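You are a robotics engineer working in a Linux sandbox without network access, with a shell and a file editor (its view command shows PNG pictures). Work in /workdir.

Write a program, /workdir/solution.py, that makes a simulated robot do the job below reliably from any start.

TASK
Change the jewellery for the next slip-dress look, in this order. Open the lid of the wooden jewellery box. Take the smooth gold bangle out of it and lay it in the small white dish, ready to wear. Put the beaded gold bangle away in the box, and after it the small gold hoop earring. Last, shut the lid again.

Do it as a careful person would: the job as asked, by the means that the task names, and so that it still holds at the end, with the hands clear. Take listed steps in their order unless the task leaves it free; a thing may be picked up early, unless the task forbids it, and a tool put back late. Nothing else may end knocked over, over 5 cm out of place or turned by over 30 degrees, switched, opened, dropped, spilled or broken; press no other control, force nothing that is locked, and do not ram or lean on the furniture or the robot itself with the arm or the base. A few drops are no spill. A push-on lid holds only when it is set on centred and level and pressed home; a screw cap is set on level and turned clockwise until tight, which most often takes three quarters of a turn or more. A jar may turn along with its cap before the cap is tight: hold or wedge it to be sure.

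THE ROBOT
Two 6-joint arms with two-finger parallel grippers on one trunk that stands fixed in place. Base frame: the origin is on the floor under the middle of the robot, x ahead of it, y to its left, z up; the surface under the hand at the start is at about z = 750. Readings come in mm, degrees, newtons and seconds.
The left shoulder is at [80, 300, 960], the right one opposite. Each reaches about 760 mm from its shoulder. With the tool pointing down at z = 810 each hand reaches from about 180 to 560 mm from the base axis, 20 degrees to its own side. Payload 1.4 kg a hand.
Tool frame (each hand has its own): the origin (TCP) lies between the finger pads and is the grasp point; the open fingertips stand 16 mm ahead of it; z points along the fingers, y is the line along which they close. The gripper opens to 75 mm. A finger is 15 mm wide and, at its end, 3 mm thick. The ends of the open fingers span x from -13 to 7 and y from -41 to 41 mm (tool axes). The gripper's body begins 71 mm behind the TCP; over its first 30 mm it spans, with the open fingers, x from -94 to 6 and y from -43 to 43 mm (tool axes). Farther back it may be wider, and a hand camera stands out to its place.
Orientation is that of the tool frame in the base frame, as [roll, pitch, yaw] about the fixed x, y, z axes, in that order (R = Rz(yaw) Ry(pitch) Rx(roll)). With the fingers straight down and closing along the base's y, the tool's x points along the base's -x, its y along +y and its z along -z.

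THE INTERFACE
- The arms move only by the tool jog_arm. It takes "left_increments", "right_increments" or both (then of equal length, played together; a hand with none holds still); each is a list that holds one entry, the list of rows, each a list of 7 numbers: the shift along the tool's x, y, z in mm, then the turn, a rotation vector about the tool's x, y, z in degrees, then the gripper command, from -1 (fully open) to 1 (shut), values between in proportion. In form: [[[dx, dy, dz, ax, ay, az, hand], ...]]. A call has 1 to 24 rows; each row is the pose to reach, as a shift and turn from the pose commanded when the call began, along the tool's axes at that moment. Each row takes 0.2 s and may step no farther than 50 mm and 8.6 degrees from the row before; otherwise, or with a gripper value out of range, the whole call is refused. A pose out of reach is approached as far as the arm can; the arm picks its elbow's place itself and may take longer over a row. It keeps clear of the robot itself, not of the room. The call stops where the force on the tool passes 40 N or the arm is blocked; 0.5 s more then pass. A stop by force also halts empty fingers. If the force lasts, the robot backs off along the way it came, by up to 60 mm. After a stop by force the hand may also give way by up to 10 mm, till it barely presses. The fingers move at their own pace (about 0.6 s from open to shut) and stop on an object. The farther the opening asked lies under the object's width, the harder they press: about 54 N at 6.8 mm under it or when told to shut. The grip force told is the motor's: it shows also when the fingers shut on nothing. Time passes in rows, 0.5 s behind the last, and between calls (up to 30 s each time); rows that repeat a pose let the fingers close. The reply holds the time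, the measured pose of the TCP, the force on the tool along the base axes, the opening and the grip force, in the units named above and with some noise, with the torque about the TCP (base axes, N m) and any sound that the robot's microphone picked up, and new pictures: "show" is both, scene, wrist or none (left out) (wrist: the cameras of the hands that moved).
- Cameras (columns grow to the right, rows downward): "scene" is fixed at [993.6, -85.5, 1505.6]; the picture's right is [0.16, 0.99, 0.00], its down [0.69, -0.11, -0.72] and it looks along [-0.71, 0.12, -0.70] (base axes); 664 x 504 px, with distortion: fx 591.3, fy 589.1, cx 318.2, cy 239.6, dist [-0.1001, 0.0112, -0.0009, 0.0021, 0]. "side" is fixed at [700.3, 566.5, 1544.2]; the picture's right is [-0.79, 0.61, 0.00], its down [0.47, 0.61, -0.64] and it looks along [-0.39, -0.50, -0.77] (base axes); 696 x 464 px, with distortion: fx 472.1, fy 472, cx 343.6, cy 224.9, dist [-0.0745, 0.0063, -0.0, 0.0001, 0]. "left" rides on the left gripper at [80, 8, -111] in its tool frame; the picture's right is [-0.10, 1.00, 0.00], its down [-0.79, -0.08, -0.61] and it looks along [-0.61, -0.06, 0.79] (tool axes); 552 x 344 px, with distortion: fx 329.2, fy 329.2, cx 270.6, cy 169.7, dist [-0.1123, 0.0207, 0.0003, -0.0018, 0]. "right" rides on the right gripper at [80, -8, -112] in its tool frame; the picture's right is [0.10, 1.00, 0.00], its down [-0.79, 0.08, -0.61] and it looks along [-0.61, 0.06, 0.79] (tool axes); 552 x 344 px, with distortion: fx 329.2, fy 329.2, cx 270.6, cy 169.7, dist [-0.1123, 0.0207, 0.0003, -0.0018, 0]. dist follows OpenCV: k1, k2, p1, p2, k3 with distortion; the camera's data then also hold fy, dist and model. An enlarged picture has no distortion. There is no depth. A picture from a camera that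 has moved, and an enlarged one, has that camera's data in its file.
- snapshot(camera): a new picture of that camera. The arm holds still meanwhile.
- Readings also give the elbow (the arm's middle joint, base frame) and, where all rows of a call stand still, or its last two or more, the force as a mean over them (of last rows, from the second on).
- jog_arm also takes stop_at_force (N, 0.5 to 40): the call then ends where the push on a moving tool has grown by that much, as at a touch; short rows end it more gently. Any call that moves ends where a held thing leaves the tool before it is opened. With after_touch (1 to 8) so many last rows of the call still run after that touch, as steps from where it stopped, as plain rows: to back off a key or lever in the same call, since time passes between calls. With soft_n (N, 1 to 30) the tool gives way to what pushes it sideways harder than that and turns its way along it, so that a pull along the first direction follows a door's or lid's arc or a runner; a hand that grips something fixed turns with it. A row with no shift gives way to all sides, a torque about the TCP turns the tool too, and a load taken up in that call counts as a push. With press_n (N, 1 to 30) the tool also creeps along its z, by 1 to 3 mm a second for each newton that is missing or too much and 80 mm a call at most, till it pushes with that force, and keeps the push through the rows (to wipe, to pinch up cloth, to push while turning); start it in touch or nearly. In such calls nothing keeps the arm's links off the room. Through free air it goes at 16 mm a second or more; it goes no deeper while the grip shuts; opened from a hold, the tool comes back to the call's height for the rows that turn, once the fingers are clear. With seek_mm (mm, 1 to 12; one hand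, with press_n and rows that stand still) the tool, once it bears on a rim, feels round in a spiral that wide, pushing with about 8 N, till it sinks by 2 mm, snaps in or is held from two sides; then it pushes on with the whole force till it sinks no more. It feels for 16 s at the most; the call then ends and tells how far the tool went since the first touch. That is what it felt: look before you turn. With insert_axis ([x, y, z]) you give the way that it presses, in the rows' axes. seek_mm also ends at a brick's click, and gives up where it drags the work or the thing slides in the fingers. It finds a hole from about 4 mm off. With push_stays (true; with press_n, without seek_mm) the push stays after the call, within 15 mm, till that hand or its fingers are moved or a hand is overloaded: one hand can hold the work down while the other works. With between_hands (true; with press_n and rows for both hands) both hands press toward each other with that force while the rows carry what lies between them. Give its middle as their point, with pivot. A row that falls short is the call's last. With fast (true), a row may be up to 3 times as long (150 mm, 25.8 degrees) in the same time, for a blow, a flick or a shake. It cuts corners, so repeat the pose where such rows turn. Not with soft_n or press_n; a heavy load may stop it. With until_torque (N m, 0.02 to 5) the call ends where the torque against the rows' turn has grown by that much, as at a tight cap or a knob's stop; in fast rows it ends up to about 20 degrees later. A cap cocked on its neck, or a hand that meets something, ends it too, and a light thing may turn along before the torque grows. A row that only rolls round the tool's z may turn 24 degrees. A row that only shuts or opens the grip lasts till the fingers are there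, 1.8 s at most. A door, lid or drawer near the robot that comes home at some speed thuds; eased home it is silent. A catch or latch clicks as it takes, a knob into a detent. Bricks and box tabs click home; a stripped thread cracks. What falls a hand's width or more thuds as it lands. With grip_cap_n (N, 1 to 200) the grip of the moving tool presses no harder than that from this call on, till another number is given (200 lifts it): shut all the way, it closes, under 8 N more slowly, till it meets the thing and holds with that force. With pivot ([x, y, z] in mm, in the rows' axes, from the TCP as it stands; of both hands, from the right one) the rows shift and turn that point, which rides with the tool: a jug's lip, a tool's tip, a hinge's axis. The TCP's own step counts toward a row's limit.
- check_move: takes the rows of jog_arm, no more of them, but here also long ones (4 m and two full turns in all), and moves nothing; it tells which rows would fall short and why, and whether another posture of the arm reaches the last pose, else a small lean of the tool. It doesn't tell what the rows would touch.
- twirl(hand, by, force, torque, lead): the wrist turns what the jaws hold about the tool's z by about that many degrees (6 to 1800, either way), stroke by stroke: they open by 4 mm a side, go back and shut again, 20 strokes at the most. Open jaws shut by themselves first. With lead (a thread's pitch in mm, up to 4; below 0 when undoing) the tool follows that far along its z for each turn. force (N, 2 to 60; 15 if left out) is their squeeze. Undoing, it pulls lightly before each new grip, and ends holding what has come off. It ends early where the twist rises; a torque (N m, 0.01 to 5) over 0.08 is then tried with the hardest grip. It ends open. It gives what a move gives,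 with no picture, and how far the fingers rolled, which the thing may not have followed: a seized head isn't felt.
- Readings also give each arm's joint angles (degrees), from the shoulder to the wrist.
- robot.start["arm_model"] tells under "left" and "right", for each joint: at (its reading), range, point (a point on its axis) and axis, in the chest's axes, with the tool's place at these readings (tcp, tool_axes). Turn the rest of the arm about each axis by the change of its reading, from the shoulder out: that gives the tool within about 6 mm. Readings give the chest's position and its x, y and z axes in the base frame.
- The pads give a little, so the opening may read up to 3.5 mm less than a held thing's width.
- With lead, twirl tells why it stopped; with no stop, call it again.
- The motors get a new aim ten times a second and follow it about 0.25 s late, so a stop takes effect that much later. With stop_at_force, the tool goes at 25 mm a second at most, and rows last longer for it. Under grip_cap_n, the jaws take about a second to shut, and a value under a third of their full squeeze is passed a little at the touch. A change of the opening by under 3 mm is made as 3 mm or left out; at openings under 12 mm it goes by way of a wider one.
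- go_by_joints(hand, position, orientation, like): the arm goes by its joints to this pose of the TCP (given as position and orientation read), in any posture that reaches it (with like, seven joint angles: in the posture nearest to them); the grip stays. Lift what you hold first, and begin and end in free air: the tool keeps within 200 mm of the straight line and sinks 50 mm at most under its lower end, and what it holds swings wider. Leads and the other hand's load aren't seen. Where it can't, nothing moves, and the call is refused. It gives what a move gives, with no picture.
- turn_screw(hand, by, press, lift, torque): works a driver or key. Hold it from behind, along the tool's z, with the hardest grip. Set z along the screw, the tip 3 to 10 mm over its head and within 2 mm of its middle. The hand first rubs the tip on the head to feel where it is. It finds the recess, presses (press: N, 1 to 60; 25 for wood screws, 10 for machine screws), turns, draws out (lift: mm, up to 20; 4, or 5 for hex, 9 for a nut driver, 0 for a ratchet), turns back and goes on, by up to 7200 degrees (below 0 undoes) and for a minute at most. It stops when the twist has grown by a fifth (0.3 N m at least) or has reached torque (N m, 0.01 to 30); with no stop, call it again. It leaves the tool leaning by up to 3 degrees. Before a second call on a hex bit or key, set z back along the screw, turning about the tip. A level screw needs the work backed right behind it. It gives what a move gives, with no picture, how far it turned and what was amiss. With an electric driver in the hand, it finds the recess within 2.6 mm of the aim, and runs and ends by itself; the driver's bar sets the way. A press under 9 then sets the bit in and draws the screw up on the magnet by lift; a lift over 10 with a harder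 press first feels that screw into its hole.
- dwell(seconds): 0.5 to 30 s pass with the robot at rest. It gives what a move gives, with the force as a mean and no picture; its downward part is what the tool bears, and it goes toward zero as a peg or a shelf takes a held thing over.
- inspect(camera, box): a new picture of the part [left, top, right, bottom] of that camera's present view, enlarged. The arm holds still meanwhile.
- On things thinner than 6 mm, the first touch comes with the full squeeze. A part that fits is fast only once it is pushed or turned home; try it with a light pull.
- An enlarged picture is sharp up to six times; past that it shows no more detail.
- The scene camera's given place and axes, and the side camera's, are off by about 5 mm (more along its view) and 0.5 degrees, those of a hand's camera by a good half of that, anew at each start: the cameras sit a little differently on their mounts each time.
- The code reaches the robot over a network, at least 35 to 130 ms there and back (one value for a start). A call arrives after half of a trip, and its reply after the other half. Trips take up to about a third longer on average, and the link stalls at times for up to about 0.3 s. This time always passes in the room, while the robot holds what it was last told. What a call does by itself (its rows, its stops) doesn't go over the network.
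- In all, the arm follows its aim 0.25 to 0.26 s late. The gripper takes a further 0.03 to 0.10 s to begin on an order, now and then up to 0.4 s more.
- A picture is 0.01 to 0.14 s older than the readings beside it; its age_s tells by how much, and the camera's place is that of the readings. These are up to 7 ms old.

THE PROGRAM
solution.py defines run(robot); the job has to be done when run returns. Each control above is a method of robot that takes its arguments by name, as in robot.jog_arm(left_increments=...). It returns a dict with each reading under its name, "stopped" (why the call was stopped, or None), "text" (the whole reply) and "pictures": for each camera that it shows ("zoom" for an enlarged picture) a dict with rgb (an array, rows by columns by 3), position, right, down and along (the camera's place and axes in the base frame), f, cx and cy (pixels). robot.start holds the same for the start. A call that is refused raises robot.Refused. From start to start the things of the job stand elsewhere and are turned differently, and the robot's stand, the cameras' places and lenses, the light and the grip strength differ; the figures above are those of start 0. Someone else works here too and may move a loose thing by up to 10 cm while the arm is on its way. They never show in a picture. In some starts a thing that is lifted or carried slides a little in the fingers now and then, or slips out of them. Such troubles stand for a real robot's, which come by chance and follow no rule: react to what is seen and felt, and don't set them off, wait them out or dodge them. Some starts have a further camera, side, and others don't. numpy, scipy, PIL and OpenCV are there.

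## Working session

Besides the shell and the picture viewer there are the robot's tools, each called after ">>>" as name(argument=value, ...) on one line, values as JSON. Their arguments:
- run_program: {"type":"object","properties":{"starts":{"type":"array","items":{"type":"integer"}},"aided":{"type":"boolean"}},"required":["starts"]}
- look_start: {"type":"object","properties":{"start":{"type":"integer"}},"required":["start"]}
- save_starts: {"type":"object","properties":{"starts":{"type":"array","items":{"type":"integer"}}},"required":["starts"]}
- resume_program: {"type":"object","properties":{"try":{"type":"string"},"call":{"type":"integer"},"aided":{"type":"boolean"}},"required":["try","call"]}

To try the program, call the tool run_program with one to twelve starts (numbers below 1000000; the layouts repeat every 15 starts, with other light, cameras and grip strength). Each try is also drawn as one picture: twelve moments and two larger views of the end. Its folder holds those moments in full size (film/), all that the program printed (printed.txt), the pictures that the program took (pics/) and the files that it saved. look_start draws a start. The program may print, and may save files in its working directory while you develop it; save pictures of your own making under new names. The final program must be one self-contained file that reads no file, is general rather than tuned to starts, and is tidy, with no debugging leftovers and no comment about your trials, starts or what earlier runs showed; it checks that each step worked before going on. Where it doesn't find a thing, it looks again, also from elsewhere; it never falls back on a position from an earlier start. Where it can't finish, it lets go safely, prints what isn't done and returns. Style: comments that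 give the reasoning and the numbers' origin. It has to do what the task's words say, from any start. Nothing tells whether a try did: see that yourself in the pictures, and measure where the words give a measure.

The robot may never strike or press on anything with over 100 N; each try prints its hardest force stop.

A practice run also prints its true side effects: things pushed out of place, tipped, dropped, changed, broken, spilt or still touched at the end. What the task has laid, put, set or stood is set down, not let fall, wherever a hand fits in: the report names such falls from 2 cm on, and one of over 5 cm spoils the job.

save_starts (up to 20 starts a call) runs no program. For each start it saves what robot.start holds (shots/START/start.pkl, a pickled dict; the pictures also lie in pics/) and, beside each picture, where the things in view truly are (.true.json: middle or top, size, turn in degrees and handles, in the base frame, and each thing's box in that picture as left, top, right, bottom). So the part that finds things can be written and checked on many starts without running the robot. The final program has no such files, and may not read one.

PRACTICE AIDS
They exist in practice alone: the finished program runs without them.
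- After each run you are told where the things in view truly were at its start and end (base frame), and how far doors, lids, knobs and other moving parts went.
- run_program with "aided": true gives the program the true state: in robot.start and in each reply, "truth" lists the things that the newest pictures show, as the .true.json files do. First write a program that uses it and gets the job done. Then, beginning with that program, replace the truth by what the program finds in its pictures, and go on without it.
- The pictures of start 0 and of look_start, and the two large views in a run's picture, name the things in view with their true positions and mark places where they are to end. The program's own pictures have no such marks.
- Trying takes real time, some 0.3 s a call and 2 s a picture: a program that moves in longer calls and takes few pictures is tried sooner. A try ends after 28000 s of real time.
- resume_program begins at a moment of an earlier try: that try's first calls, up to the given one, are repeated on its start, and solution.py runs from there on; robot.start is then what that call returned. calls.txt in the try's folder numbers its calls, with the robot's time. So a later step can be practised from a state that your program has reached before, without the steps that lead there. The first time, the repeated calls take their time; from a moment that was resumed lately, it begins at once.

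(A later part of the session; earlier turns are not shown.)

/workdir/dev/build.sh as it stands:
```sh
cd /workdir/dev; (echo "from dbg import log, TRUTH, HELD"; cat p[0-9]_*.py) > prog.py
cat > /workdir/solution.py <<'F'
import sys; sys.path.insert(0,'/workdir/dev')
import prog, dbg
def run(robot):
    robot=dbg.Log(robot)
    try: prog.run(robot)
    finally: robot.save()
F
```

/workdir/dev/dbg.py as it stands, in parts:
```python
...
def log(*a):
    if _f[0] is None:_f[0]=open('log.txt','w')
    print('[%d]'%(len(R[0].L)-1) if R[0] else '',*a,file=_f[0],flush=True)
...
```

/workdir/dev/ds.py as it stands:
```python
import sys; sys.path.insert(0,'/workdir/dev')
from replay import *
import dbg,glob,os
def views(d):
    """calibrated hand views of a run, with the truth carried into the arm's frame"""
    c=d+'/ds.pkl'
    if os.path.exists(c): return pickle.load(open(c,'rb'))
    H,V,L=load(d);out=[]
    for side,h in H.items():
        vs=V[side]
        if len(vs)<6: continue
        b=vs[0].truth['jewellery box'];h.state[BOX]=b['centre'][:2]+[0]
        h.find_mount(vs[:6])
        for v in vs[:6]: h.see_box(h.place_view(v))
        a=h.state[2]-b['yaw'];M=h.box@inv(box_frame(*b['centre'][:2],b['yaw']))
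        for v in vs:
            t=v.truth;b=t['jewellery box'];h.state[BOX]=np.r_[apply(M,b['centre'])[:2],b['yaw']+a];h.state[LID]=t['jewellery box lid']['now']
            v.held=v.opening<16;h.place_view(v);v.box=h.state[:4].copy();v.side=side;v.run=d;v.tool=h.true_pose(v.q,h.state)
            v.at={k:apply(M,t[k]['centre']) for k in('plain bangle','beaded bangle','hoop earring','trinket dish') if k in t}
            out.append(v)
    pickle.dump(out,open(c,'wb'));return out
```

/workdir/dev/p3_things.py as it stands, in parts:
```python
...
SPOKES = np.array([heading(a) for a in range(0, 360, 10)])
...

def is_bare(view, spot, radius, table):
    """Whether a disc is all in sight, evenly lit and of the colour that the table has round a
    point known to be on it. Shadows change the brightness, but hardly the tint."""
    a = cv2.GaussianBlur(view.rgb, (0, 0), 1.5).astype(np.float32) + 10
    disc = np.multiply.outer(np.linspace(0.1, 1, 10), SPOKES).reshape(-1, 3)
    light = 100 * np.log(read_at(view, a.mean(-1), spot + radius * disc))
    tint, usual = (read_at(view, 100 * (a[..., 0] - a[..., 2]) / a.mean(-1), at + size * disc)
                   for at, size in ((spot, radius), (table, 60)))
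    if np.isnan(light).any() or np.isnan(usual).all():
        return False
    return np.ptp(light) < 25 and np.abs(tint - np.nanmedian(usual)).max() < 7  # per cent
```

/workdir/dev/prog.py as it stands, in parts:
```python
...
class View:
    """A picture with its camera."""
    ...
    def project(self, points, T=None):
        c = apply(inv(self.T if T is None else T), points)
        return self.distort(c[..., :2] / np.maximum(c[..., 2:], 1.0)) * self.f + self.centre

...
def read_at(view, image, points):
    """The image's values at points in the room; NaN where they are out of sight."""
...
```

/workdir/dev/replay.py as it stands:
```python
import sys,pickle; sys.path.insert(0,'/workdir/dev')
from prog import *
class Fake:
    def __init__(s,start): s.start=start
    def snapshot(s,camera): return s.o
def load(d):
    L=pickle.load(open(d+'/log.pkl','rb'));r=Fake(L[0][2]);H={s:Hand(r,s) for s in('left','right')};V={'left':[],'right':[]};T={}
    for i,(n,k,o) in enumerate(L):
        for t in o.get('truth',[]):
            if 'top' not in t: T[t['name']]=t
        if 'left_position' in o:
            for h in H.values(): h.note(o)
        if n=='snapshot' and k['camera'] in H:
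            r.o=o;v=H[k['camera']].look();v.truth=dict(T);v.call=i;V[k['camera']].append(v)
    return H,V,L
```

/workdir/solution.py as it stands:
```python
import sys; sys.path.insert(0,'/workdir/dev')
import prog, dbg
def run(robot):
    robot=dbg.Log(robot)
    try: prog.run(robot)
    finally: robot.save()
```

>>> run_program(starts=[24,26,40417,307,9001,123456], aided=true)

```text
start 24: the program crashed; ended at 83 s after 47 calls; force stops 0; side effects: none; picture: runs/020_start24/film.png
truly, at the start (base frame, mm): jewellery box lid middle [479.0, -60.0, 804.0], turned to -0.0 degrees (shut 0.0, open 105.0); trinket dish top [396.0, 135.0, 754.0], turned -134.0 degrees; beaded bangle middle [446.0, 346.0, 755.0], turned 146.0 degrees; hoop earring middle [499.0, -218.0, 752.0], turned 155.0 degrees; notebook cover middle [440.0, -423.0, 757.0], turned to 0.0 degrees (shut 178.0, open 0.0); trinket dish middle [396.0, 135.0, 759.0], turned -134.0 degrees; green pen middle [463.0, -514.0, 763.0], turned -1.0 degrees; ribbon marker middle [305.0, -496.0, 733.0]; jewellery box middle [480.0, -60.0, 775.0], turned 0.0 degrees; open notebook middle [440.0, -575.0, 755.0], turned 0.0 degrees; scented candle middle [718.0, 297.0, 806.0], turned -40.0 degrees; scented candle middle [762.0, 392.0, 806.0], turned 0.0 degrees; round tray middle [775.0, 338.0, 757.0], turned 0.0 degrees; spiral notepad middle [713.0, 84.0, 754.0], turned -55.0 degrees; scented candle middle [815.0, 318.0, 800.0], turned -75.0 degrees
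truly, at the end (base frame, mm): jewellery box lid middle [561.0, -57.0, 858.0], turned to 105.0 degrees (shut 0.0, open 105.0); plain bangle middle [482.0, -59.0, 759.0], turned 1.0 degrees; trinket dish top [396.0, 135.0, 754.0], turned -134.0 degrees; beaded bangle middle [446.0, 346.0, 755.0], turned 146.0 degrees; jewellery box top [482.0, -58.0, 756.0], turned 1.0 degrees; hoop earring middle [499.0, -218.0, 752.0], turned 155.0 degrees; trinket dish middle [396.0, 135.0, 759.0], turned -134.0 degrees; jewellery box middle [482.0, -58.0, 775.0], turned 1.0 degrees; notebook cover middle [440.0, -423.0, 757.0], turned to 0.0 degrees (shut 178.0, open 0.0); scented candle middle [718.0, 297.0, 806.0], turned -40.0 degrees; green pen middle [463.0, -514.0, 763.0], turned -1.0 degrees; ribbon marker middle [305.0, -496.0, 733.0]; spiral notepad middle [713.0, 84.0, 754.0], turned -55.0 degrees; scented candle middle [762.0, 392.0, 806.0], turned 0.0 degrees
truly, parts that move: jewellery box lid turns from 0 (shut) to 105 (open) degrees: -0 at the start, -0 to 105 on the way, 105 at the end; notebook cover turns from 178 (shut) to 0 (open) degrees: 0 at the start, 0 to 0 on the way, 0 at the end
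Traceback (most recent call last):
  File "solution.py", line 5, in run
    try: prog.run(robot)
         ~~~~~~~~^^^^^^^
  File "/workdir/dev/prog.py", line 1466, in run
    step()
    ~~~~^^
  File "/workdir/dev/prog.py", line 1459, in <lambda>
    ("open the lid", lambda: job.set_lid(LID_OPEN)),
                             ~~~~~~~~~~~^^^^^^^^^^
  File "/workdir/dev/prog.py", line 1067, in set_lid
    if abs(self.measure_lid(hand) - goal) < (10 if goal else 1.2):
           ~~~~~~~~~~~~~~~~^^^^^^
  File "/workdir/dev/prog.py", line 1011, in measure_lid
    if apart(hand.state, before) < 10:
       ~~~~~^^^^^^^^^^^^^^^^^^^^
  File "/workdir/dev/prog.py", line 874, in apart
    return np.linalg.norm((a - b)[:2])
                           ~~^~~
ValueError: operands could not be broadcast together with shapes (29,) (3,)

start 26: the program crashed; ended at 82 s after 48 calls; force stops 0; side effects: none; picture: runs/020_start26/film.png
truly, at the start (base frame, mm): jewellery box lid middle [429.0, -10.0, 804.0], turned to -0.0 degrees (shut 0.0, open 105.0); trinket dish top [314.0, 191.0, 754.0], turned -8.0 degrees; beaded bangle middle [420.0, 398.0, 755.0], turned 91.0 degrees; hoop earring middle [496.0, -159.0, 752.0], turned 110.0 degrees; notebook cover middle [390.0, -373.0, 757.0], turned to 0.0 degrees (shut 178.0, open 0.0); trinket dish middle [314.0, 191.0, 759.0], turned -8.0 degrees; green pen middle [413.0, -464.0, 763.0], turned -1.0 degrees; open notebook middle [390.0, -525.0, 755.0], turned 0.0 degrees; ribbon marker middle [255.0, -446.0, 733.0]; scented candle middle [668.0, 347.0, 806.0], turned -40.0 degrees; jewellery box middle [430.0, -10.0, 775.0], turned 0.0 degrees; soft leather tie belt middle [707.0, -312.0, 768.0],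 its own corners [[694.0, -328.0, 779.0], [719.0, -297.0, 776.0], [712.0, -293.0, 754.0], [687.0, -323.0, 754.0]], 8% lying open; spiral notepad middle [663.0, 134.0, 754.0], turned -55.0 degrees; scented candle middle [712.0, 442.0, 806.0], turned 0.0 degrees; round tray middle [725.0, 388.0, 757.0], turned 0.0 degrees; scented candle middle [765.0, 368.0, 800.0], turned -75.0 degrees
truly, at the end (base frame, mm): jewellery box lid middle [514.0, -6.0, 858.0], turned to 105.0 degrees (shut 0.0, open 105.0); plain bangle middle [434.0, -8.0, 759.0], turned 1.0 degrees; trinket dish top [314.0, 191.0, 754.0], turned -8.0 degrees; beaded bangle middle [420.0, 398.0, 755.0], turned 91.0 degrees; jewellery box top [434.0, -8.0, 756.0], turned 1.0 degrees; hoop earring middle [496.0, -159.0, 752.0], turned 110.0 degrees; trinket dish middle [314.0, 191.0, 759.0], turned -8.0 degrees; jewellery box middle [434.0, -8.0, 775.0], turned 1.0 degrees; notebook cover middle [390.0, -373.0, 757.0], turned to 0.0 degrees (shut 178.0, open 0.0); scented candle middle [668.0, 347.0, 806.0], turned -40.0 degrees; green pen middle [413.0, -464.0, 763.0], turned -1.0 degrees; spiral notepad middle [663.0, 134.0, 754.0], turned -55.0 degrees; ribbon marker middle [255.0, -446.0, 733.0]; scented candle middle [712.0, 442.0, 806.0], turned 0.0 degrees
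truly, parts that move: jewellery box lid turns from 0 (shut) to 105 (open) degrees: -0 at the start, -0 to 105 on the way, 105 at the end; notebook cover turns from 178 (shut) to 0 (open) degrees: 0 at the start, 0 to 0 on the way, 0 at the end
Traceback (most recent call last):
  File "solution.py", line 5, in run
    try: prog.run(robot)
         ~~~~~~~~^^^^^^^
  File "/workdir/dev/prog.py", line 1466, in run
    step()
    ~~~~^^
  File "/workdir/dev/prog.py", line 1459, in <lambda>
    ("open the lid", lambda: job.set_lid(LID_OPEN)),
                             ~~~~~~~~~~~^^^^^^^^^^
  File "/workdir/dev/prog.py", line 1067, in set_lid
    if abs(self.measure_lid(hand) - goal) < (10 if goal else 1.2):
           ~~~~~~~~~~~~~~~~^^^^^^
  File "/workdir/dev/prog.py", line 1011, in measure_lid
    if apart(hand.state, before) < 10:
       ~~~~~^^^^^^^^^^^^^^^^^^^^
  File "/workdir/dev/prog.py", line 874, in apart
    return np.linalg.norm((a - b)[:2])
                           ~~^~~
ValueError: operands could not be broadcast together with shapes (29,) (3,)

start 40417: the program crashed; ended at 101 s after 53 calls; force stops 0; side effects: none; picture: runs/020_start40417/film.png
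truly, at the start (base frame, mm): jewellery box lid middle [479.0, -60.0, 804.0], turned to -0.0 degrees (shut 0.0, open 105.0); trinket dish top [522.0, 150.0, 754.0], turned 154.0 degrees; beaded bangle middle [445.0, 343.0, 755.0], turned -54.0 degrees; hoop earring middle [589.0, -160.0, 752.0], turned 29.0 degrees; notebook cover middle [440.0, -423.0, 757.0], turned to 0.0 degrees (shut 178.0, open 0.0); trinket dish middle [522.0, 150.0, 759.0], turned 154.0 degrees; green pen middle [463.0, -514.0, 763.0], turned -1.0 degrees; ribbon marker middle [305.0, -496.0, 733.0]; jewellery box middle [480.0, -60.0, 775.0], turned 0.0 degrees; open notebook middle [440.0, -575.0, 755.0], turned 0.0 degrees; scented candle middle [718.0, 297.0, 806.0], turned -40.0 degrees; soft leather tie belt middle [757.0, -362.0, 768.0], its own corners [[744.0, -378.0, 779.0], [769.0, -347.0, 776.0], [762.0, -343.0, 754.0], [737.0, -373.0, 754.0]], 8% lying open; scented candle middle [762.0, 392.0, 806.0], turned 0.0 degrees; round tray middle [775.0, 338.0, 757.0], turned 0.0 degrees; spiral notepad middle [713.0, 84.0, 754.0], turned -55.0 degrees; scented candle middle [815.0, 318.0, 800.0], turned -75.0 degrees
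truly, at the end (base frame, mm): jewellery box lid middle [560.0, -58.0, 858.0], turned to 105.0 degrees (shut 0.0, open 105.0); plain bangle middle [480.0, -59.0, 759.0], turned 0.0 degrees; trinket dish top [522.0, 150.0, 754.0], turned 154.0 degrees; beaded bangle middle [445.0, 343.0, 755.0], turned -54.0 degrees; jewellery box top [480.0, -59.0, 756.0], turned 0.0 degrees; hoop earring middle [589.0, -160.0, 752.0], turned 29.0 degrees; jewellery box middle [480.0, -59.0, 775.0], turned 0.0 degrees; trinket dish middle [522.0, 150.0, 759.0], turned 154.0 degrees; notebook cover middle [440.0, -423.0, 757.0], turned to 0.0 degrees (shut 178.0, open 0.0); scented candle middle [718.0, 297.0, 806.0], turned -40.0 degrees; green pen middle [463.0, -514.0, 763.0], turned -1.0 degrees; ribbon marker middle [305.0, -496.0, 733.0]; scented candle middle [762.0, 392.0, 806.0], turned 0.0 degrees; spiral notepad middle [713.0, 84.0, 754.0], turned -55.0 degrees
truly, parts that move: jewellery box lid turns from 0 (shut) to 105 (open) degrees: -0 at the start, -0 to 105 on the way, 105 at the end; notebook cover turns from 178 (shut) to 0 (open) degrees: 0 at the start, 0 to 0 on the way, 0 at the end
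Traceback (most recent call last):
  File "solution.py", line 5, in run
    try: prog.run(robot)
         ~~~~~~~~^^^^^^^
  File "/workdir/dev/prog.py", line 1466, in run
    step()
    ~~~~^^
  File "/workdir/dev/prog.py", line 1459, in <lambda>
    ("open the lid", lambda: job.set_lid(LID_OPEN)),
                             ~~~~~~~~~~~^^^^^^^^^^
  File "/workdir/dev/prog.py", line 1067, in set_lid
    if abs(self.measure_lid(hand) - goal) < (10 if goal else 1.2):
           ~~~~~~~~~~~~~~~~^^^^^^
  File "/workdir/dev/prog.py", line 1011, in measure_lid
    if apart(hand.state, before) < 10:
       ~~~~~^^^^^^^^^^^^^^^^^^^^
  File "/workdir/dev/prog.py", line 874, in apart
    return np.linalg.norm((a - b)[:2])
                           ~~^~~
ValueError: operands could not be broadcast together with shapes (29,) (3,)

start 307: the program crashed; ended at 123 s after 74 calls; force stops 0; side effects: none; picture: runs/020_start307/film.png
truly, at the start (base frame, mm): jewellery box lid middle [479.0, -60.0, 804.0], turned to -0.0 degrees (shut 0.0, open 105.0); trinket dish top [522.0, 150.0, 754.0], turned 154.0 degrees; beaded bangle middle [445.0, 343.0, 755.0], turned -54.0 degrees; hoop earring middle [589.0, -160.0, 752.0], turned 29.0 degrees; notebook cover middle [440.0, -423.0, 757.0], turned to 0.0 degrees (shut 178.0, open 0.0); trinket dish middle [522.0, 150.0, 759.0], turned 154.0 degrees; green pen middle [463.0, -514.0, 763.0], turned -1.0 degrees; ribbon marker middle [305.0, -496.0, 733.0]; jewellery box middle [480.0, -60.0, 775.0], turned 0.0 degrees; open notebook middle [440.0, -575.0, 755.0], turned 0.0 degrees; scented candle middle [718.0, 297.0, 806.0], turned -40.0 degrees; soft leather tie belt middle [757.0, -362.0, 768.0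], its own corners [[744.0, -378.0, 779.0], [769.0, -347.0, 776.0], [762.0, -343.0, 754.0], [737.0, -373.0, 754.0]], 8% lying open; scented candle middle [762.0, 392.0, 806.0], turned 0.0 degrees; round tray middle [775.0, 338.0, 757.0], turned 0.0 degrees; spiral notepad middle [713.0, 84.0, 754.0], turned -55.0 degrees; scented candle middle [815.0, 318.0, 800.0], turned -75.0 degrees
truly, at the end (base frame, mm): jewellery box lid middle [560.0, -57.0, 858.0], turned to 105.0 degrees (shut 0.0, open 105.0); plain bangle middle [480.0, -58.0, 759.0], turned 1.0 degrees; trinket dish top [522.0, 150.0, 754.0], turned 154.0 degrees; beaded bangle middle [445.0, 343.0, 755.0], turned -54.0 degrees; jewellery box top [480.0, -58.0, 756.0], turned 1.0 degrees; hoop earring middle [484.0, -216.0, 752.0], turned 15.0 degrees; jewellery box middle [480.0, -58.0, 775.0], turned 1.0 degrees; trinket dish middle [522.0, 150.0, 759.0], turned 154.0 degrees; notebook cover middle [440.0, -423.0, 757.0], turned to 0.0 degrees (shut 178.0, open 0.0); scented candle middle [718.0, 297.0, 806.0], turned -40.0 degrees; green pen middle [463.0, -514.0, 763.0], turned -1.0 degrees; ribbon marker middle [305.0, -496.0, 733.0]; spiral notepad middle [713.0, 84.0, 754.0], turned -55.0 degrees; scented candle middle [762.0, 392.0, 806.0], turned 0.0 degrees
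truly, parts that move: jewellery box lid turns from 0 (shut) to 105 (open) degrees: -0 at the start, -0 to 105 on the way, 105 at the end; notebook cover turns from 178 (shut) to 0 (open) degrees: 0 at the start, 0 to 0 on the way, 0 at the end
Traceback (most recent call last):
  File "solution.py", line 5, in run
    try: prog.run(robot)
         ~~~~~~~~^^^^^^^
  File "/workdir/dev/prog.py", line 1466, in run
    step()
    ~~~~^^
  File "/workdir/dev/prog.py", line 1459, in <lambda>
    ("open the lid", lambda: job.set_lid(LID_OPEN)),
                             ~~~~~~~~~~~^^^^^^^^^^
  File "/workdir/dev/prog.py", line 1067, in set_lid
    if abs(self.measure_lid(hand) - goal) < (10 if goal else 1.2):
           ~~~~~~~~~~~~~~~~^^^^^^
  File "/workdir/dev/prog.py", line 1011, in measure_lid
    if apart(hand.state, before) < 10:
       ~~~~~^^^^^^^^^^^^^^^^^^^^
  File "/workdir/dev/prog.py", line 874, in apart
    return np.linalg.norm((a - b)[:2])
                           ~~^~~
ValueError: operands could not be broadcast together with shapes (29,) (3,)

start 9001: the program crashed; ended at 77 s after 47 calls; force stops 0; side effects: none; picture: runs/020_start9001/film.png
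truly, at the start (base frame, mm): jewellery box lid middle [479.0, -60.0, 804.0], turned to -0.0 degrees (shut 0.0, open 105.0); trinket dish top [393.0, 125.0, 754.0], turned 92.0 degrees; beaded bangle middle [519.0, 329.0, 755.0], turned -58.0 degrees; hoop earring middle [446.0, -227.0, 752.0], turned 173.0 degrees; notebook cover middle [440.0, -423.0, 757.0], turned to 0.0 degrees (shut 178.0, open 0.0); trinket dish middle [393.0, 125.0, 759.0], turned 92.0 degrees; green pen middle [463.0, -514.0, 763.0], turned -1.0 degrees; jewellery box middle [480.0, -60.0, 775.0], turned 0.0 degrees; open notebook middle [440.0, -575.0, 755.0], turned 0.0 degrees; scented candle middle [718.0, 297.0, 806.0], turned -40.0 degrees; soft leather tie belt middle [757.0, -362.0, 768.0], its own corners [[744.0, -378.0, 779.0], [769.0, -347.0, 776.0], [762.0, -343.0, 754.0], [737.0, -373.0, 754.0]], 8% lying open; scented candle middle [762.0, 392.0, 806.0], turned 0.0 degrees; round tray middle [775.0, 338.0, 757.0], turned 0.0 degrees; spiral notepad middle [713.0, 84.0, 754.0], turned -55.0 degrees; scented candle middle [815.0, 318.0, 800.0], turned -75.0 degrees
truly, at the end (base frame, mm): jewellery box lid middle [561.0, -58.0, 858.0], turned to 105.0 degrees (shut 0.0, open 105.0); plain bangle middle [481.0, -59.0, 759.0], turned 1.0 degrees; trinket dish top [393.0, 125.0, 754.0], turned 92.0 degrees; beaded bangle middle [519.0, 329.0, 755.0], turned -58.0 degrees; jewellery box top [481.0, -59.0, 756.0], turned 0.0 degrees; hoop earring middle [446.0, -227.0, 752.0], turned 173.0 degrees; jewellery box middle [481.0, -59.0, 775.0], turned 0.0 degrees; trinket dish middle [393.0, 125.0, 759.0], turned 92.0 degrees; notebook cover middle [440.0, -423.0, 757.0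], turned to 0.0 degrees (shut 178.0, open 0.0); scented candle middle [718.0, 297.0, 806.0], turned -40.0 degrees; green pen middle [463.0, -514.0, 763.0], turned -1.0 degrees; spiral notepad middle [713.0, 84.0, 754.0], turned -55.0 degrees
truly, parts that move: jewellery box lid turns from 0 (shut) to 105 (open) degrees: -0 at the start, -0 to 105 on the way, 105 at the end; notebook cover turns from 178 (shut) to 0 (open) degrees: 0 at the start, 0 to 0 on the way, 0 at the end
Traceback (most recent call last):
  File "solution.py", line 5, in run
    try: prog.run(robot)
         ~~~~~~~~^^^^^^^
  File "/workdir/dev/prog.py", line 1466, in run
    step()
    ~~~~^^
  File "/workdir/dev/prog.py", line 1459, in <lambda>
    ("open the lid", lambda: job.set_lid(LID_OPEN)),
                             ~~~~~~~~~~~^^^^^^^^^^
  File "/workdir/dev/prog.py", line 1067, in set_lid
    if abs(self.measure_lid(hand) - goal) < (10 if goal else 1.2):
           ~~~~~~~~~~~~~~~~^^^^^^
  File "/workdir/dev/prog.py", line 1011, in measure_lid
    if apart(hand.state, before) < 10:
       ~~~~~^^^^^^^^^^^^^^^^^^^^
  File "/workdir/dev/prog.py", line 874, in apart
    return np.linalg.norm((a - b)[:2])
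                           ~~^~~
ValueError: operands could not be broadcast together with shapes (29,) (3,)

start 123456: the program crashed; ended at 77 s after 47 calls; force stops 0; side effects: none; picture: runs/020_start123456/film.png
truly, at the start (base frame, mm): jewellery box lid middle [479.0, -60.0, 804.0], turned to -0.0 degrees (shut 0.0, open 105.0); trinket dish top [489.0, 116.0, 754.0], turned -83.0 degrees; beaded bangle middle [419.0, 256.0, 755.0], turned -89.0 degrees; hoop earring middle [515.0, -261.0, 752.0], turned 55.0 degrees; notebook cover middle [440.0, -423.0, 757.0], turned to 0.0 degrees (shut 178.0, open 0.0); trinket dish middle [489.0, 116.0, 759.0], turned -83.0 degrees; green pen middle [463.0, -514.0, 763.0], turned -1.0 degrees; ribbon marker middle [305.0, -496.0, 733.0]; jewellery box middle [480.0, -60.0, 775.0], turned 0.0 degrees; open notebook middle [440.0, -575.0, 755.0], turned 0.0 degrees; scented candle middle [718.0, 297.0, 806.0], turned -40.0 degrees; soft leather tie belt middle [757.0, -362.0, 768.0], its own corners [[744.0, -378.0, 779.0], [769.0, -347.0, 776.0], [762.0, -343.0, 754.0], [737.0, -373.0, 754.0]], 8% lying open; scented candle middle [762.0, 392.0, 806.0], turned 0.0 degrees; round tray middle [775.0, 338.0, 757.0], turned 0.0 degrees; spiral notepad middle [713.0, 84.0, 754.0], turned -55.0 degrees; scented candle middle [815.0, 318.0, 800.0], turned -75.0 degrees
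truly, at the end (base frame, mm): jewellery box lid middle [557.0, -58.0, 859.0], turned to 102.4 degrees (shut 0.0, open 105.0); plain bangle middle [480.0, -59.0, 759.0], turned 1.0 degrees; trinket dish top [489.0, 116.0, 754.0], turned -83.0 degrees; beaded bangle middle [419.0, 256.0, 755.0], turned -89.0 degrees; jewellery box top [480.0, -59.0, 756.0], turned 1.0 degrees; hoop earring middle [515.0, -261.0, 752.0], turned 55.0 degrees; jewellery box middle [480.0, -59.0, 775.0], turned 1.0 degrees; trinket dish middle [489.0, 116.0, 759.0], turned -83.0 degrees; notebook cover middle [440.0, -423.0, 757.0], turned to 0.0 degrees (shut 178.0, open 0.0); scented candle middle [718.0, 297.0, 806.0], turned -40.0 degrees; green pen middle [463.0, -514.0, 763.0], turned -1.0 degrees; ribbon marker middle [305.0, -496.0, 733.0]; spiral notepad middle [713.0, 84.0, 754.0], turned -55.0 degrees
truly, parts that move: jewellery box lid turns from 0 (shut) to 105 (open) degrees: -0 at the start, -0 to 105 on the way, 102.4 at the end; notebook cover turns from 178 (shut) to 0 (open) degrees: 0 at the start, 0 to 0 on the way, 0 at the end
Traceback (most recent call last):
  File "solution.py", line 5, in run
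    try: prog.run(robot)
         ~~~~~~~~^^^^^^^
  File "/workdir/dev/prog.py", line 1466, in run
    step()
    ~~~~^^
  File "/workdir/dev/prog.py", line 1459, in <lambda>
    ("open the lid", lambda: job.set_lid(LID_OPEN)),
                             ~~~~~~~~~~~^^^^^^^^^^
  File "/workdir/dev/prog.py", line 1067, in set_lid
    if abs(self.measure_lid(hand) - goal) < (10 if goal else 1.2):
           ~~~~~~~~~~~~~~~~^^^^^^
  File "/workdir/dev/prog.py", line 1011, in measure_lid
    if apart(hand.state, before) < 10:
       ~~~~~^^^^^^^^^^^^^^^^^^^^
  File "/workdir/dev/prog.py", line 874, in apart
    return np.linalg.norm((a - b)[:2])
                           ~~^~~
ValueError: operands could not be broadcast together with shapes (29,) (3,)
```

```bash
cd /workdir; sed -i 's/return np.linalg.norm((a - b)\[:2\])/return np.linalg.norm(a[:2] - b[:2])/' dev/p5_job.py; sh dev/build.sh; grep -v "   match" runs/020_start40417/log.txt | cut -c1-200| head -40; echo; grep -v "   match" runs/020_start307/log.txt | cut -c1-200| head -30; grep "tab" runs/020*/log.txt
```

```text
[13] cal left 6 [-1.9 -1.2 -3.2] [468.2 -73.4  -0.8   0.   -0.   -0.5  -0.8   2.3  -2.8  -0.4] ['0.83', '0.94', '0.94', '0.95', '0.89', '0.83']
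[26] cal right 6 [ 0.6  2.3 -0.7] [483.9 -58.8   0.    0.   -0.   -1.3  -1.2  -0.8  -0.5  -3. ] ['0.94', '0.92', '0.93', '1.00', '0.94', '0.96']
[30] plan right earring []
[30] plan left earring []
[37] plan right earring [('18.1', 41, 30, 0, -1), ('21.2', 41, 35, 0, -1)]
[37] plan left earring []
[37] plan right earring []
[37] plan left earring []
[37] plan right earring [('24.5', 58, 35, 0, -1)]
[37] plan left earring []
[37] plan right earring []
[37] plan left earring []
[37] plan left earring [('17.0', 23, 25, 0, -1), ('20.4', 23, 30, 0, -1)]
[37] plan right earring []
[37] plan right earring []
[37] plan left earring []
[37] plan right earring []
[37] plan left earring []
[37] plan right earring []
[37] plan left earring []
[40] plan left beaded bangle [('10.4', 5, 10, 0, 1), ('10.0', 5, 15, 0, 1), ('9.7', 5, 20, 0, 1), ('9.8', 5, 25, 0, 1), ('11.1', 5, 30, 0, 1), ('12.9', 5, 35, 0, 1)]
[44]    box True [485.  -59.3  -0.3   0.9] [ 1.2 -0.5 -0.4  0.9] (0.9928057553956835, 139, 76) -0.0
[46] tab 29.9 [ 2.5 -0.5  0.6 -0.1 -0.5 -0.1]
[48] swung 29.9 [104.7]
[53]    box True [485.5 -58.3  -0.  105.9] [0.4 1.  0.3 1.3] (0.9591836734693877, 113, 15) 105.0

[13] cal left 6 [-6.1  2.2  4.9] [467.1 -74.2  -1.    0.   -0.   -0.4  -1.3   2.2  -3.2  -0.5] ['0.96', '0.83', '0.93', '0.97', '0.95', '0.99']
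[26] cal right 6 [-0.8 -1.9  0.9] [485.6 -58.9   0.8   0.   -0.   -1.2  -1.3  -0.7  -0.5  -4.1] ['0.93', '0.96', '0.95', '0.98', '0.94', '0.94']
[30] plan right earring []
[30] plan left earring []
[37] plan right earring [('15.2', 86, 0, 0, -1), ('9.0', 11, 0, 0, 1), ('13.9', 86, 5, 0, -1), ('9.7', 11, 5, 0, 1), ('12.2', 41, 10, 0, -1), ('10.1', 11, 10, 0, 1)]
[37] plan right earring [('13.8', -15, 15, 0, 1), ('13.9', 15, 20, 0, 1), ('21.3', 60, 25, 0, -1), ('11.8', 45, 25, 0, 1), ('22.1', 90, 30, 0, -1), ('12.5', 45, 30, 0, 1)]
[40]   hover [ 0.6 -1.8  0. ] 0.76 1.00
[43]   down [ 1.6 -0.1 -1.5] [-1.5 -0.5 -1.4 -0.2  0.7 -0.3] ([589.0, -160.0, 752.0], 29.0, 0)
[44]   width 4.4 [ 3.1  0.6 -1.3  0.  -0.4 -0.3] ([591.0, -162.0, 752.0], 30.0, 0)
[45]   lifted 3.4 ([583.0, -166.0, 784.0], 46.0, 17)
[52]   placed [ 1.1 -0.2  2.  -0.1 -0.2  0.1] 3.2 ([485.0, -216.0, 756.0], 16.0, 16)
[54]   released ([484.0, -216.0, 752.0], 15.0, 0)
[57] plan right earring [('15.0', 86, 0, 0, -1), ('8.9', 11, 0, 0, 1), ('13.6', 41, 5, 0, -1), ('9.6', 11, 5, 0, 1), ('11.2', 26, 10, 0, -1), ('10.0', 11, 10, 0, 1)]
[61] plan left beaded bangle [('10.4', 5, 10, 0, 1), ('10.0', 5, 15, 0, 1), ('9.7', 5, 20, 0, 1), ('9.8', 5, 25, 0, 1), ('11.1', 5, 30, 0, 1), ('12.9', 5, 35, 0, 1)]
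[65]    box True [486.4 -58.8   0.4   0.6] [ 0.8  0.1 -0.4  0.5] (0.9779411764705882, 136, 73) -0.0
[67] tab 29.8 [ 3.4  0.   0.3 -0.1 -0.5 -0.1]
[69] swung 29.6 [105.]
[74]    box True [486.9 -57.4   1.1 105.4] [0.5 1.3 0.7 0.5] (0.8333333333333334, 119, 18) 105.0
runs/020_start123456/log.txt:[40] tab 29.9 [ 2.4  1.9  0.9  0.1 -0.5 -0.1]
runs/020_start24/log.txt:[40] tab 29.8 [ 1.9  1.6  0.9 -0.1 -0.6 -0. ]
runs/020_start26/log.txt:[41] tab 29.8 [ 1.1  0.6  1.6 -0.1  0.1 -0.1]
runs/020_start307/log.txt:[67] tab 29.8 [ 3.4  0.   0.3 -0.1 -0.5 -0.1]
runs/020_start40417/log.txt:[46] tab 29.9 [ 2.5 -0.5  0.6 -0.1 -0.5 -0.1]
runs/020_start9001/log.txt:[40] tab 30.0 [ 1.6  2.7  0.1  0.  -0.6  0.1]
```

```bash
cd /workdir; cat > dev/t_bare2.py <<'E'
import sys; sys.path.insert(0,'/workdir/dev')
from ds import *
def stats(view,a,spot,radius):
    disc=np.multiply.outer(np.linspace(0.1,1,10),SPOKES)
    L=read_at(view,a,spot+radius*disc)
    if np.isnan(L).any(): return np.nan
    return np.abs(np.diff(L,2,axis=0)).max()
ims=[]
for d in ('runs/020_start40417','runs/019_start26','runs/015_start6'):
    vs=[v for v in views(d) if v.side=='right' and v.opening>70 and 'hoop earring' in v.at]
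    v=min(vs,key=lambda v:np.linalg.norm(v.project(v.at['hoop earring'])-[276,110]))
    L=pickle.load(open(d+'/log.pkl','rb'));W=[v]+[View(L[0][2]['pictures'][c]) for c in('scene','side') if c in L[0][2]['pictures']]
    row=[]
    for w in W:
        a=100*np.log(cv2.GaussianBlur(w.rgb,(0,0),1.2).astype(np.float32)+20)
        im=w.rgb[...,::-1].copy()
        for x in range(200,760,30):
            for y in range(-560,500,30):
                p=np.array([x,y,752.]);s=max(stats(w,a[...,k],p,41) for k in(2,))
                if np.isfinite(s): cv2.circle(im,tuple(w.project(p).astype(int)),2,(0,160,0) if s<4 else (0,200,255) if s<7 else (0,0,255),-1)
        row.append(cv2.resize(im,(620,430)))
    while len(row)<3: row.append(row[0]*0)
    ims.append(np.hstack(row))
cv2.imwrite('/tmp/bare.png',np.vstack(ims))
E
time python dev/t_bare2.py
```

```text
real	0m7.235s
user	0m7.012s
sys	0m0.256s
```

View /tmp/bare.png

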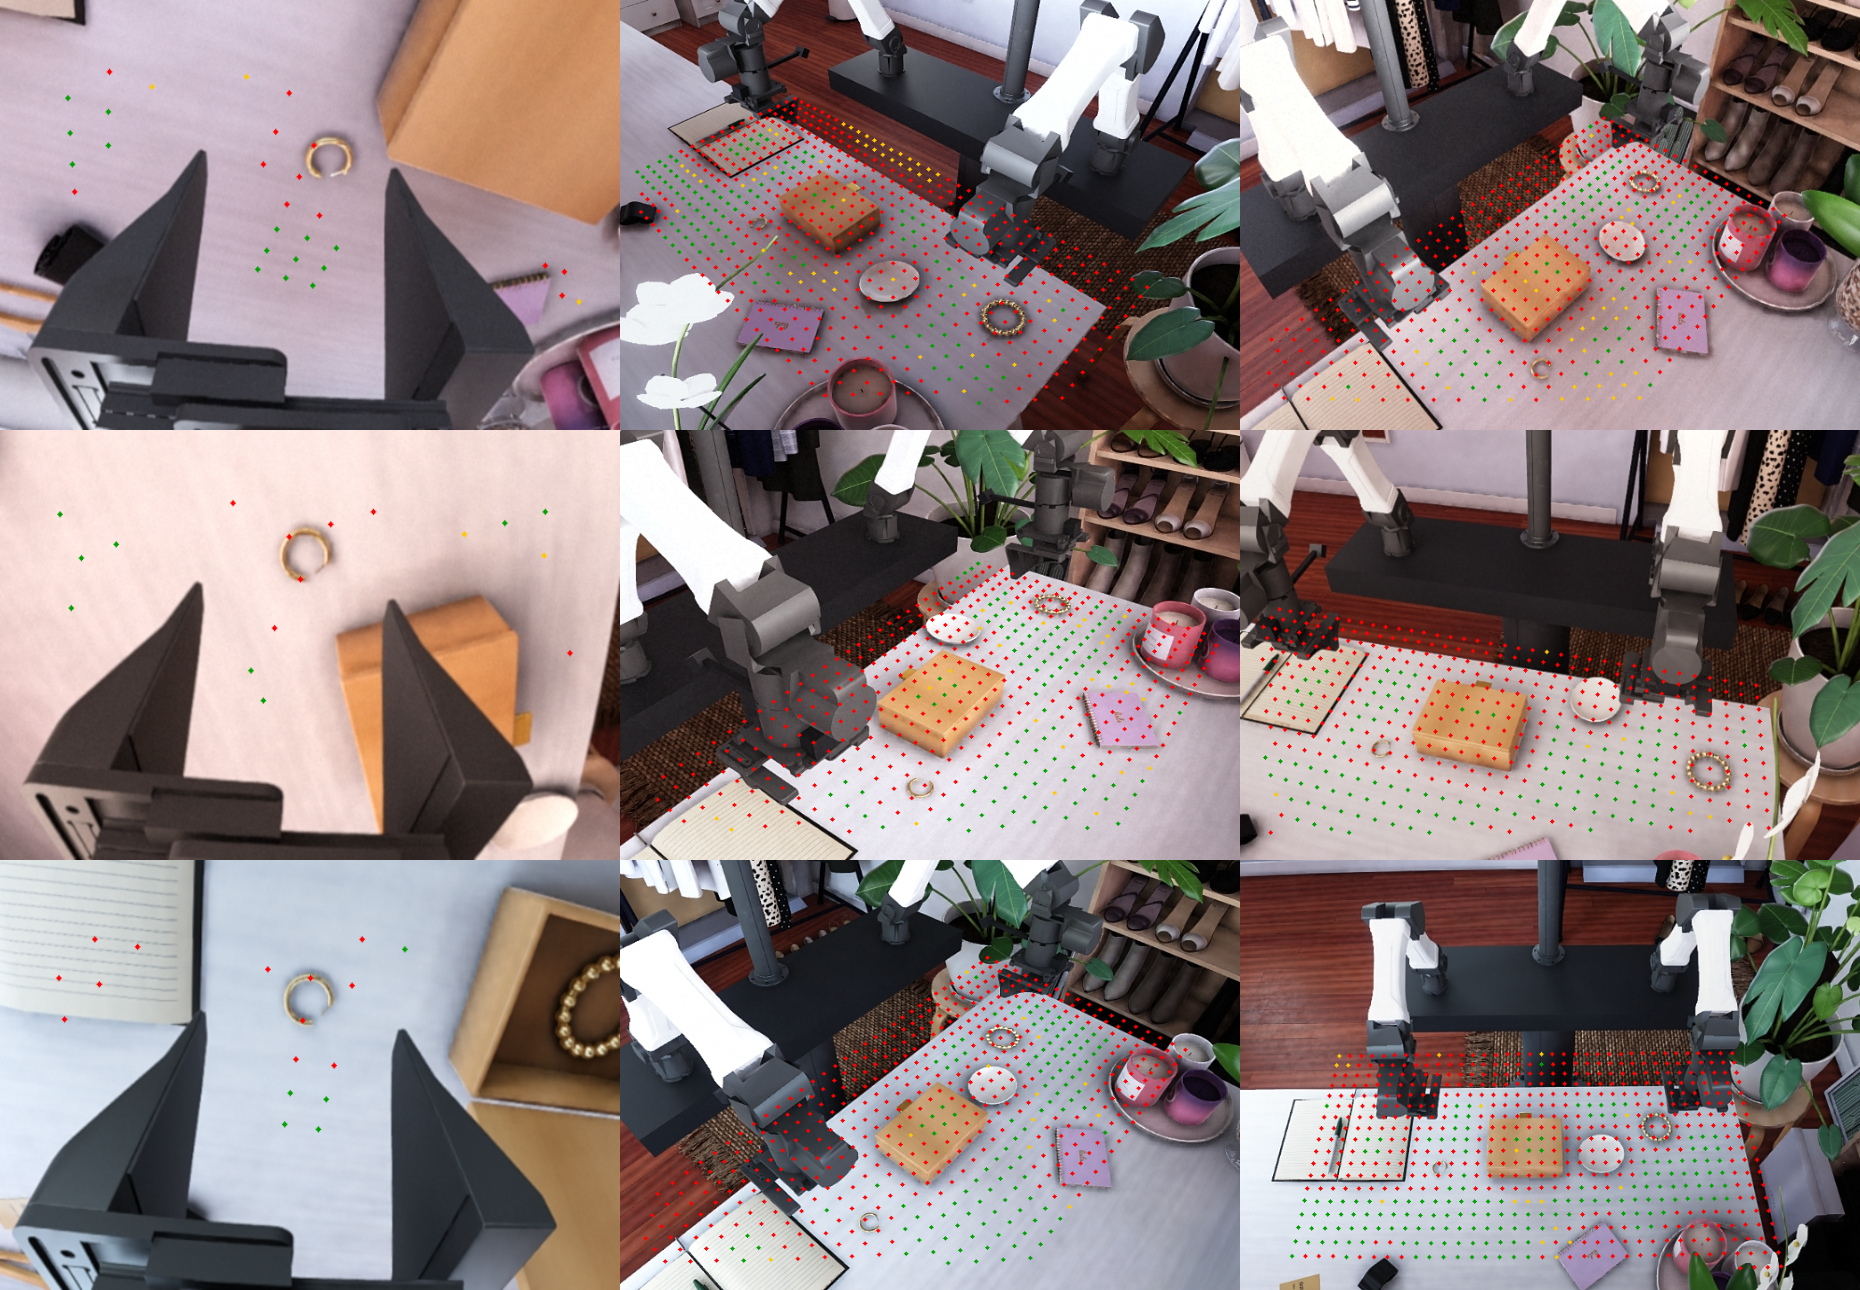

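```bash
cd /workdir/dev; python - <<'E'
s=open('p3_things.py').read()
s=s[:s.index('def is_bare')]+'''def is_bare(view, spot, radius, table):
    """Whether a disc is all in sight, free of edges, and of the colour that the table has round a
    point known to be on it. Shadows are soft, and change the brightness more than the tint."""
    a = 100 * np.log(cv2.GaussianBlur(view.rgb, (0, 0), 1.2).astype(np.float32) + 20)  # per cent
    disc = np.multiply.outer(np.linspace(0.1, 1, 10), SPOKES)
    here, usual = (np.array([read_at(view, a[..., k], at + size * disc) for k in range(3)])
                   for at, size in ((spot, radius), (table, 50)))
    if np.isnan(here).any() or np.isnan(usual).all():
        return False
    red, green, blue = np.median(here, (1, 2)) - np.nanmedian(usual, (1, 2))
    return (np.abs(np.diff(here[2], 2, axis=0)).max() < 6
            and abs(blue) < 45 and abs(green - blue) < 4 and abs(red - blue) < 10)
'''
open('p3_things.py','w').write(s)
E
sh build.sh; cd ..; python - <<'E'
import sys; sys.path.insert(0,'/workdir/dev')
from ds import *
for d in ('runs/020_start40417','runs/019_start26','runs/015_start6'):
    L=pickle.load(open(d+'/log.pkl','rb'));T={t['name']:t for t in L[0][2]['truth'] if 'top' not in t};e=np.array(T['hoop earring']['centre'])
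    W=[View(L[0][2]['pictures'][c]) for c in('scene','side') if c in L[0][2]['pictures']]
    print(d,e,T['notebook cover']['centre'])
    for x in range(220,640,60): print(x,''.join('.#'[int(any(is_bare(w,np.array([x,y,752.]),41,e) for w in W))] for y in range(-560,500,40)))
E
```

```text
runs/020_start40417 [ 589. -160.  752.] [440.0, -423.0, 757.0]
220 ...........................
280 ...........................
340 ..............##...........
400 .......###......######.....
460 .......###..........#......
520 ......####...........##.#..
580 ...#..###....###....#####..
runs/019_start26 [ 496. -159.  752.] [390.0, -373.0, 757.0]
220 ...........................
280 ...........................
340 ........##...........#####.
400 ........##.......######....
460 ........##.......######....
520 ........#........##########
580 ......###########...##.....
runs/015_start6 [ 515. -261.  752.] [440.0, -423.0, 757.0]
220 ........................#..
280 ...........................
340 ...........................
400 .........#.............##..
460 .........#............###..
520 .........#........#.#####..
580 .......##################..
```

>>> run_program(starts=[40417], aided=true)

```text
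start 40417: the program ran to its end; ended at 295 s after 175 calls; force stops 0; side effects: none; picture: runs/021_start40417/film.png
truly, at the start (base frame, mm): jewellery box lid middle [479.0, -60.0, 804.0], turned to -0.0 degrees (shut 0.0, open 105.0); trinket dish top [522.0, 150.0, 754.0], turned 154.0 degrees; beaded bangle middle [445.0, 343.0, 755.0], turned -54.0 degrees; hoop earring middle [589.0, -160.0, 752.0], turned 29.0 degrees; notebook cover middle [440.0, -423.0, 757.0], turned to 0.0 degrees (shut 178.0, open 0.0); trinket dish middle [522.0, 150.0, 759.0], turned 154.0 degrees; green pen middle [463.0, -514.0, 763.0], turned -1.0 degrees; ribbon marker middle [305.0, -496.0, 733.0]; jewellery box middle [480.0, -60.0, 775.0], turned 0.0 degrees; open notebook middle [440.0, -575.0, 755.0], turned 0.0 degrees; scented candle middle [718.0, 297.0, 806.0], turned -40.0 degrees; soft leather tie belt middle [757.0, -362.0, 768.0], its own corners [[744.0, -378.0, 779.0], [769.0, -347.0, 776.0], [762.0, -343.0, 754.0], [737.0, -373.0, 754.0]], 8% lying open; scented candle middle [762.0, 392.0, 806.0], turned 0.0 degrees; round tray middle [775.0, 338.0, 757.0], turned 0.0 degrees; spiral notepad middle [713.0, 84.0, 754.0], turned -55.0 degrees; scented candle middle [815.0, 318.0, 800.0], turned -75.0 degrees
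truly, at the end (base frame, mm): jewellery box lid middle [481.0, -57.0, 804.0], turned to -0.0 degrees (shut 0.0, open 105.0); plain bangle middle [518.0, 156.0, 759.0], turned -8.0 degrees; trinket dish top [522.0, 153.0, 754.0], turned 153.0 degrees; beaded bangle middle [476.0, -36.0, 761.0], turned -76.0 degrees; jewellery box top [482.0, -57.0, 756.0], turned 1.0 degrees; hoop earring middle [476.0, -103.0, 758.0], turned 103.0 degrees; notebook cover middle [440.0, -423.0, 757.0], turned to 0.0 degrees (shut 178.0, open 0.0); ribbon marker middle [305.0, -496.0, 733.0]; trinket dish middle [522.0, 153.0, 759.0], turned 153.0 degrees; green pen middle [463.0, -514.0, 763.0], turned -1.0 degrees; jewellery box middle [482.0, -57.0, 775.0], turned 1.0 degrees; open notebook middle [440.0, -575.0, 755.0], turned 0.0 degrees; scented candle middle [718.0, 297.0, 806.0], turned -40.0 degrees; scented candle middle [762.0, 392.0, 806.0], turned 0.0 degrees
truly, parts that move: jewellery box lid turns from 0 (shut) to 105 (open) degrees: -0 at the start, -0 to 105 on the way, -0 at the end; notebook cover turns from 178 (shut) to 0 (open) degrees: 0 at the start, 0 to 0 on the way, 0 at the end
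```

```bash
cd /workdir; ls; ls dev; wc -l dev/p*.py; cat dev/build.sh; cat solution.py
```

```text
dev
pics
runs
sheet.py
shots
solution.py
start0
tr.py
__pycache__
build.sh
cal1.py
cal2.py
cal3.py
dbg.py
ds.py
fric.py
kin.py
lib.py
mont.py
old
p1_base.py
p2_box.py
p3_things.py
p4_hand.py
p5_job.py
prog.py
replay.py
summ.py
t_bare.py
t_bare2.py
t_grip.py
t_moved.py
t_moved2.py
t_tab.py
t_wood.py
vis.py
   142 dev/p1_base.py
   150 dev/p2_box.py
   134 dev/p3_things.py
   402 dev/p4_hand.py
   643 dev/p5_job.py
  1472 dev/prog.py
  2943 total
cd /workdir/dev; (echo "from dbg import log, TRUTH, HELD"; cat p[0-9]_*.py) > prog.py
cat > /workdir/solution.py <<'F'
import sys; sys.path.insert(0,'/workdir/dev')
import prog, dbg
def run(robot):
    robot=dbg.Log(robot)
    try: prog.run(robot)
    finally: robot.save()
F
import sys; sys.path.insert(0,'/workdir/dev')
import prog, dbg
def run(robot):
    robot=dbg.Log(robot)
    try: prog.run(robot)
    finally: robot.save()
```

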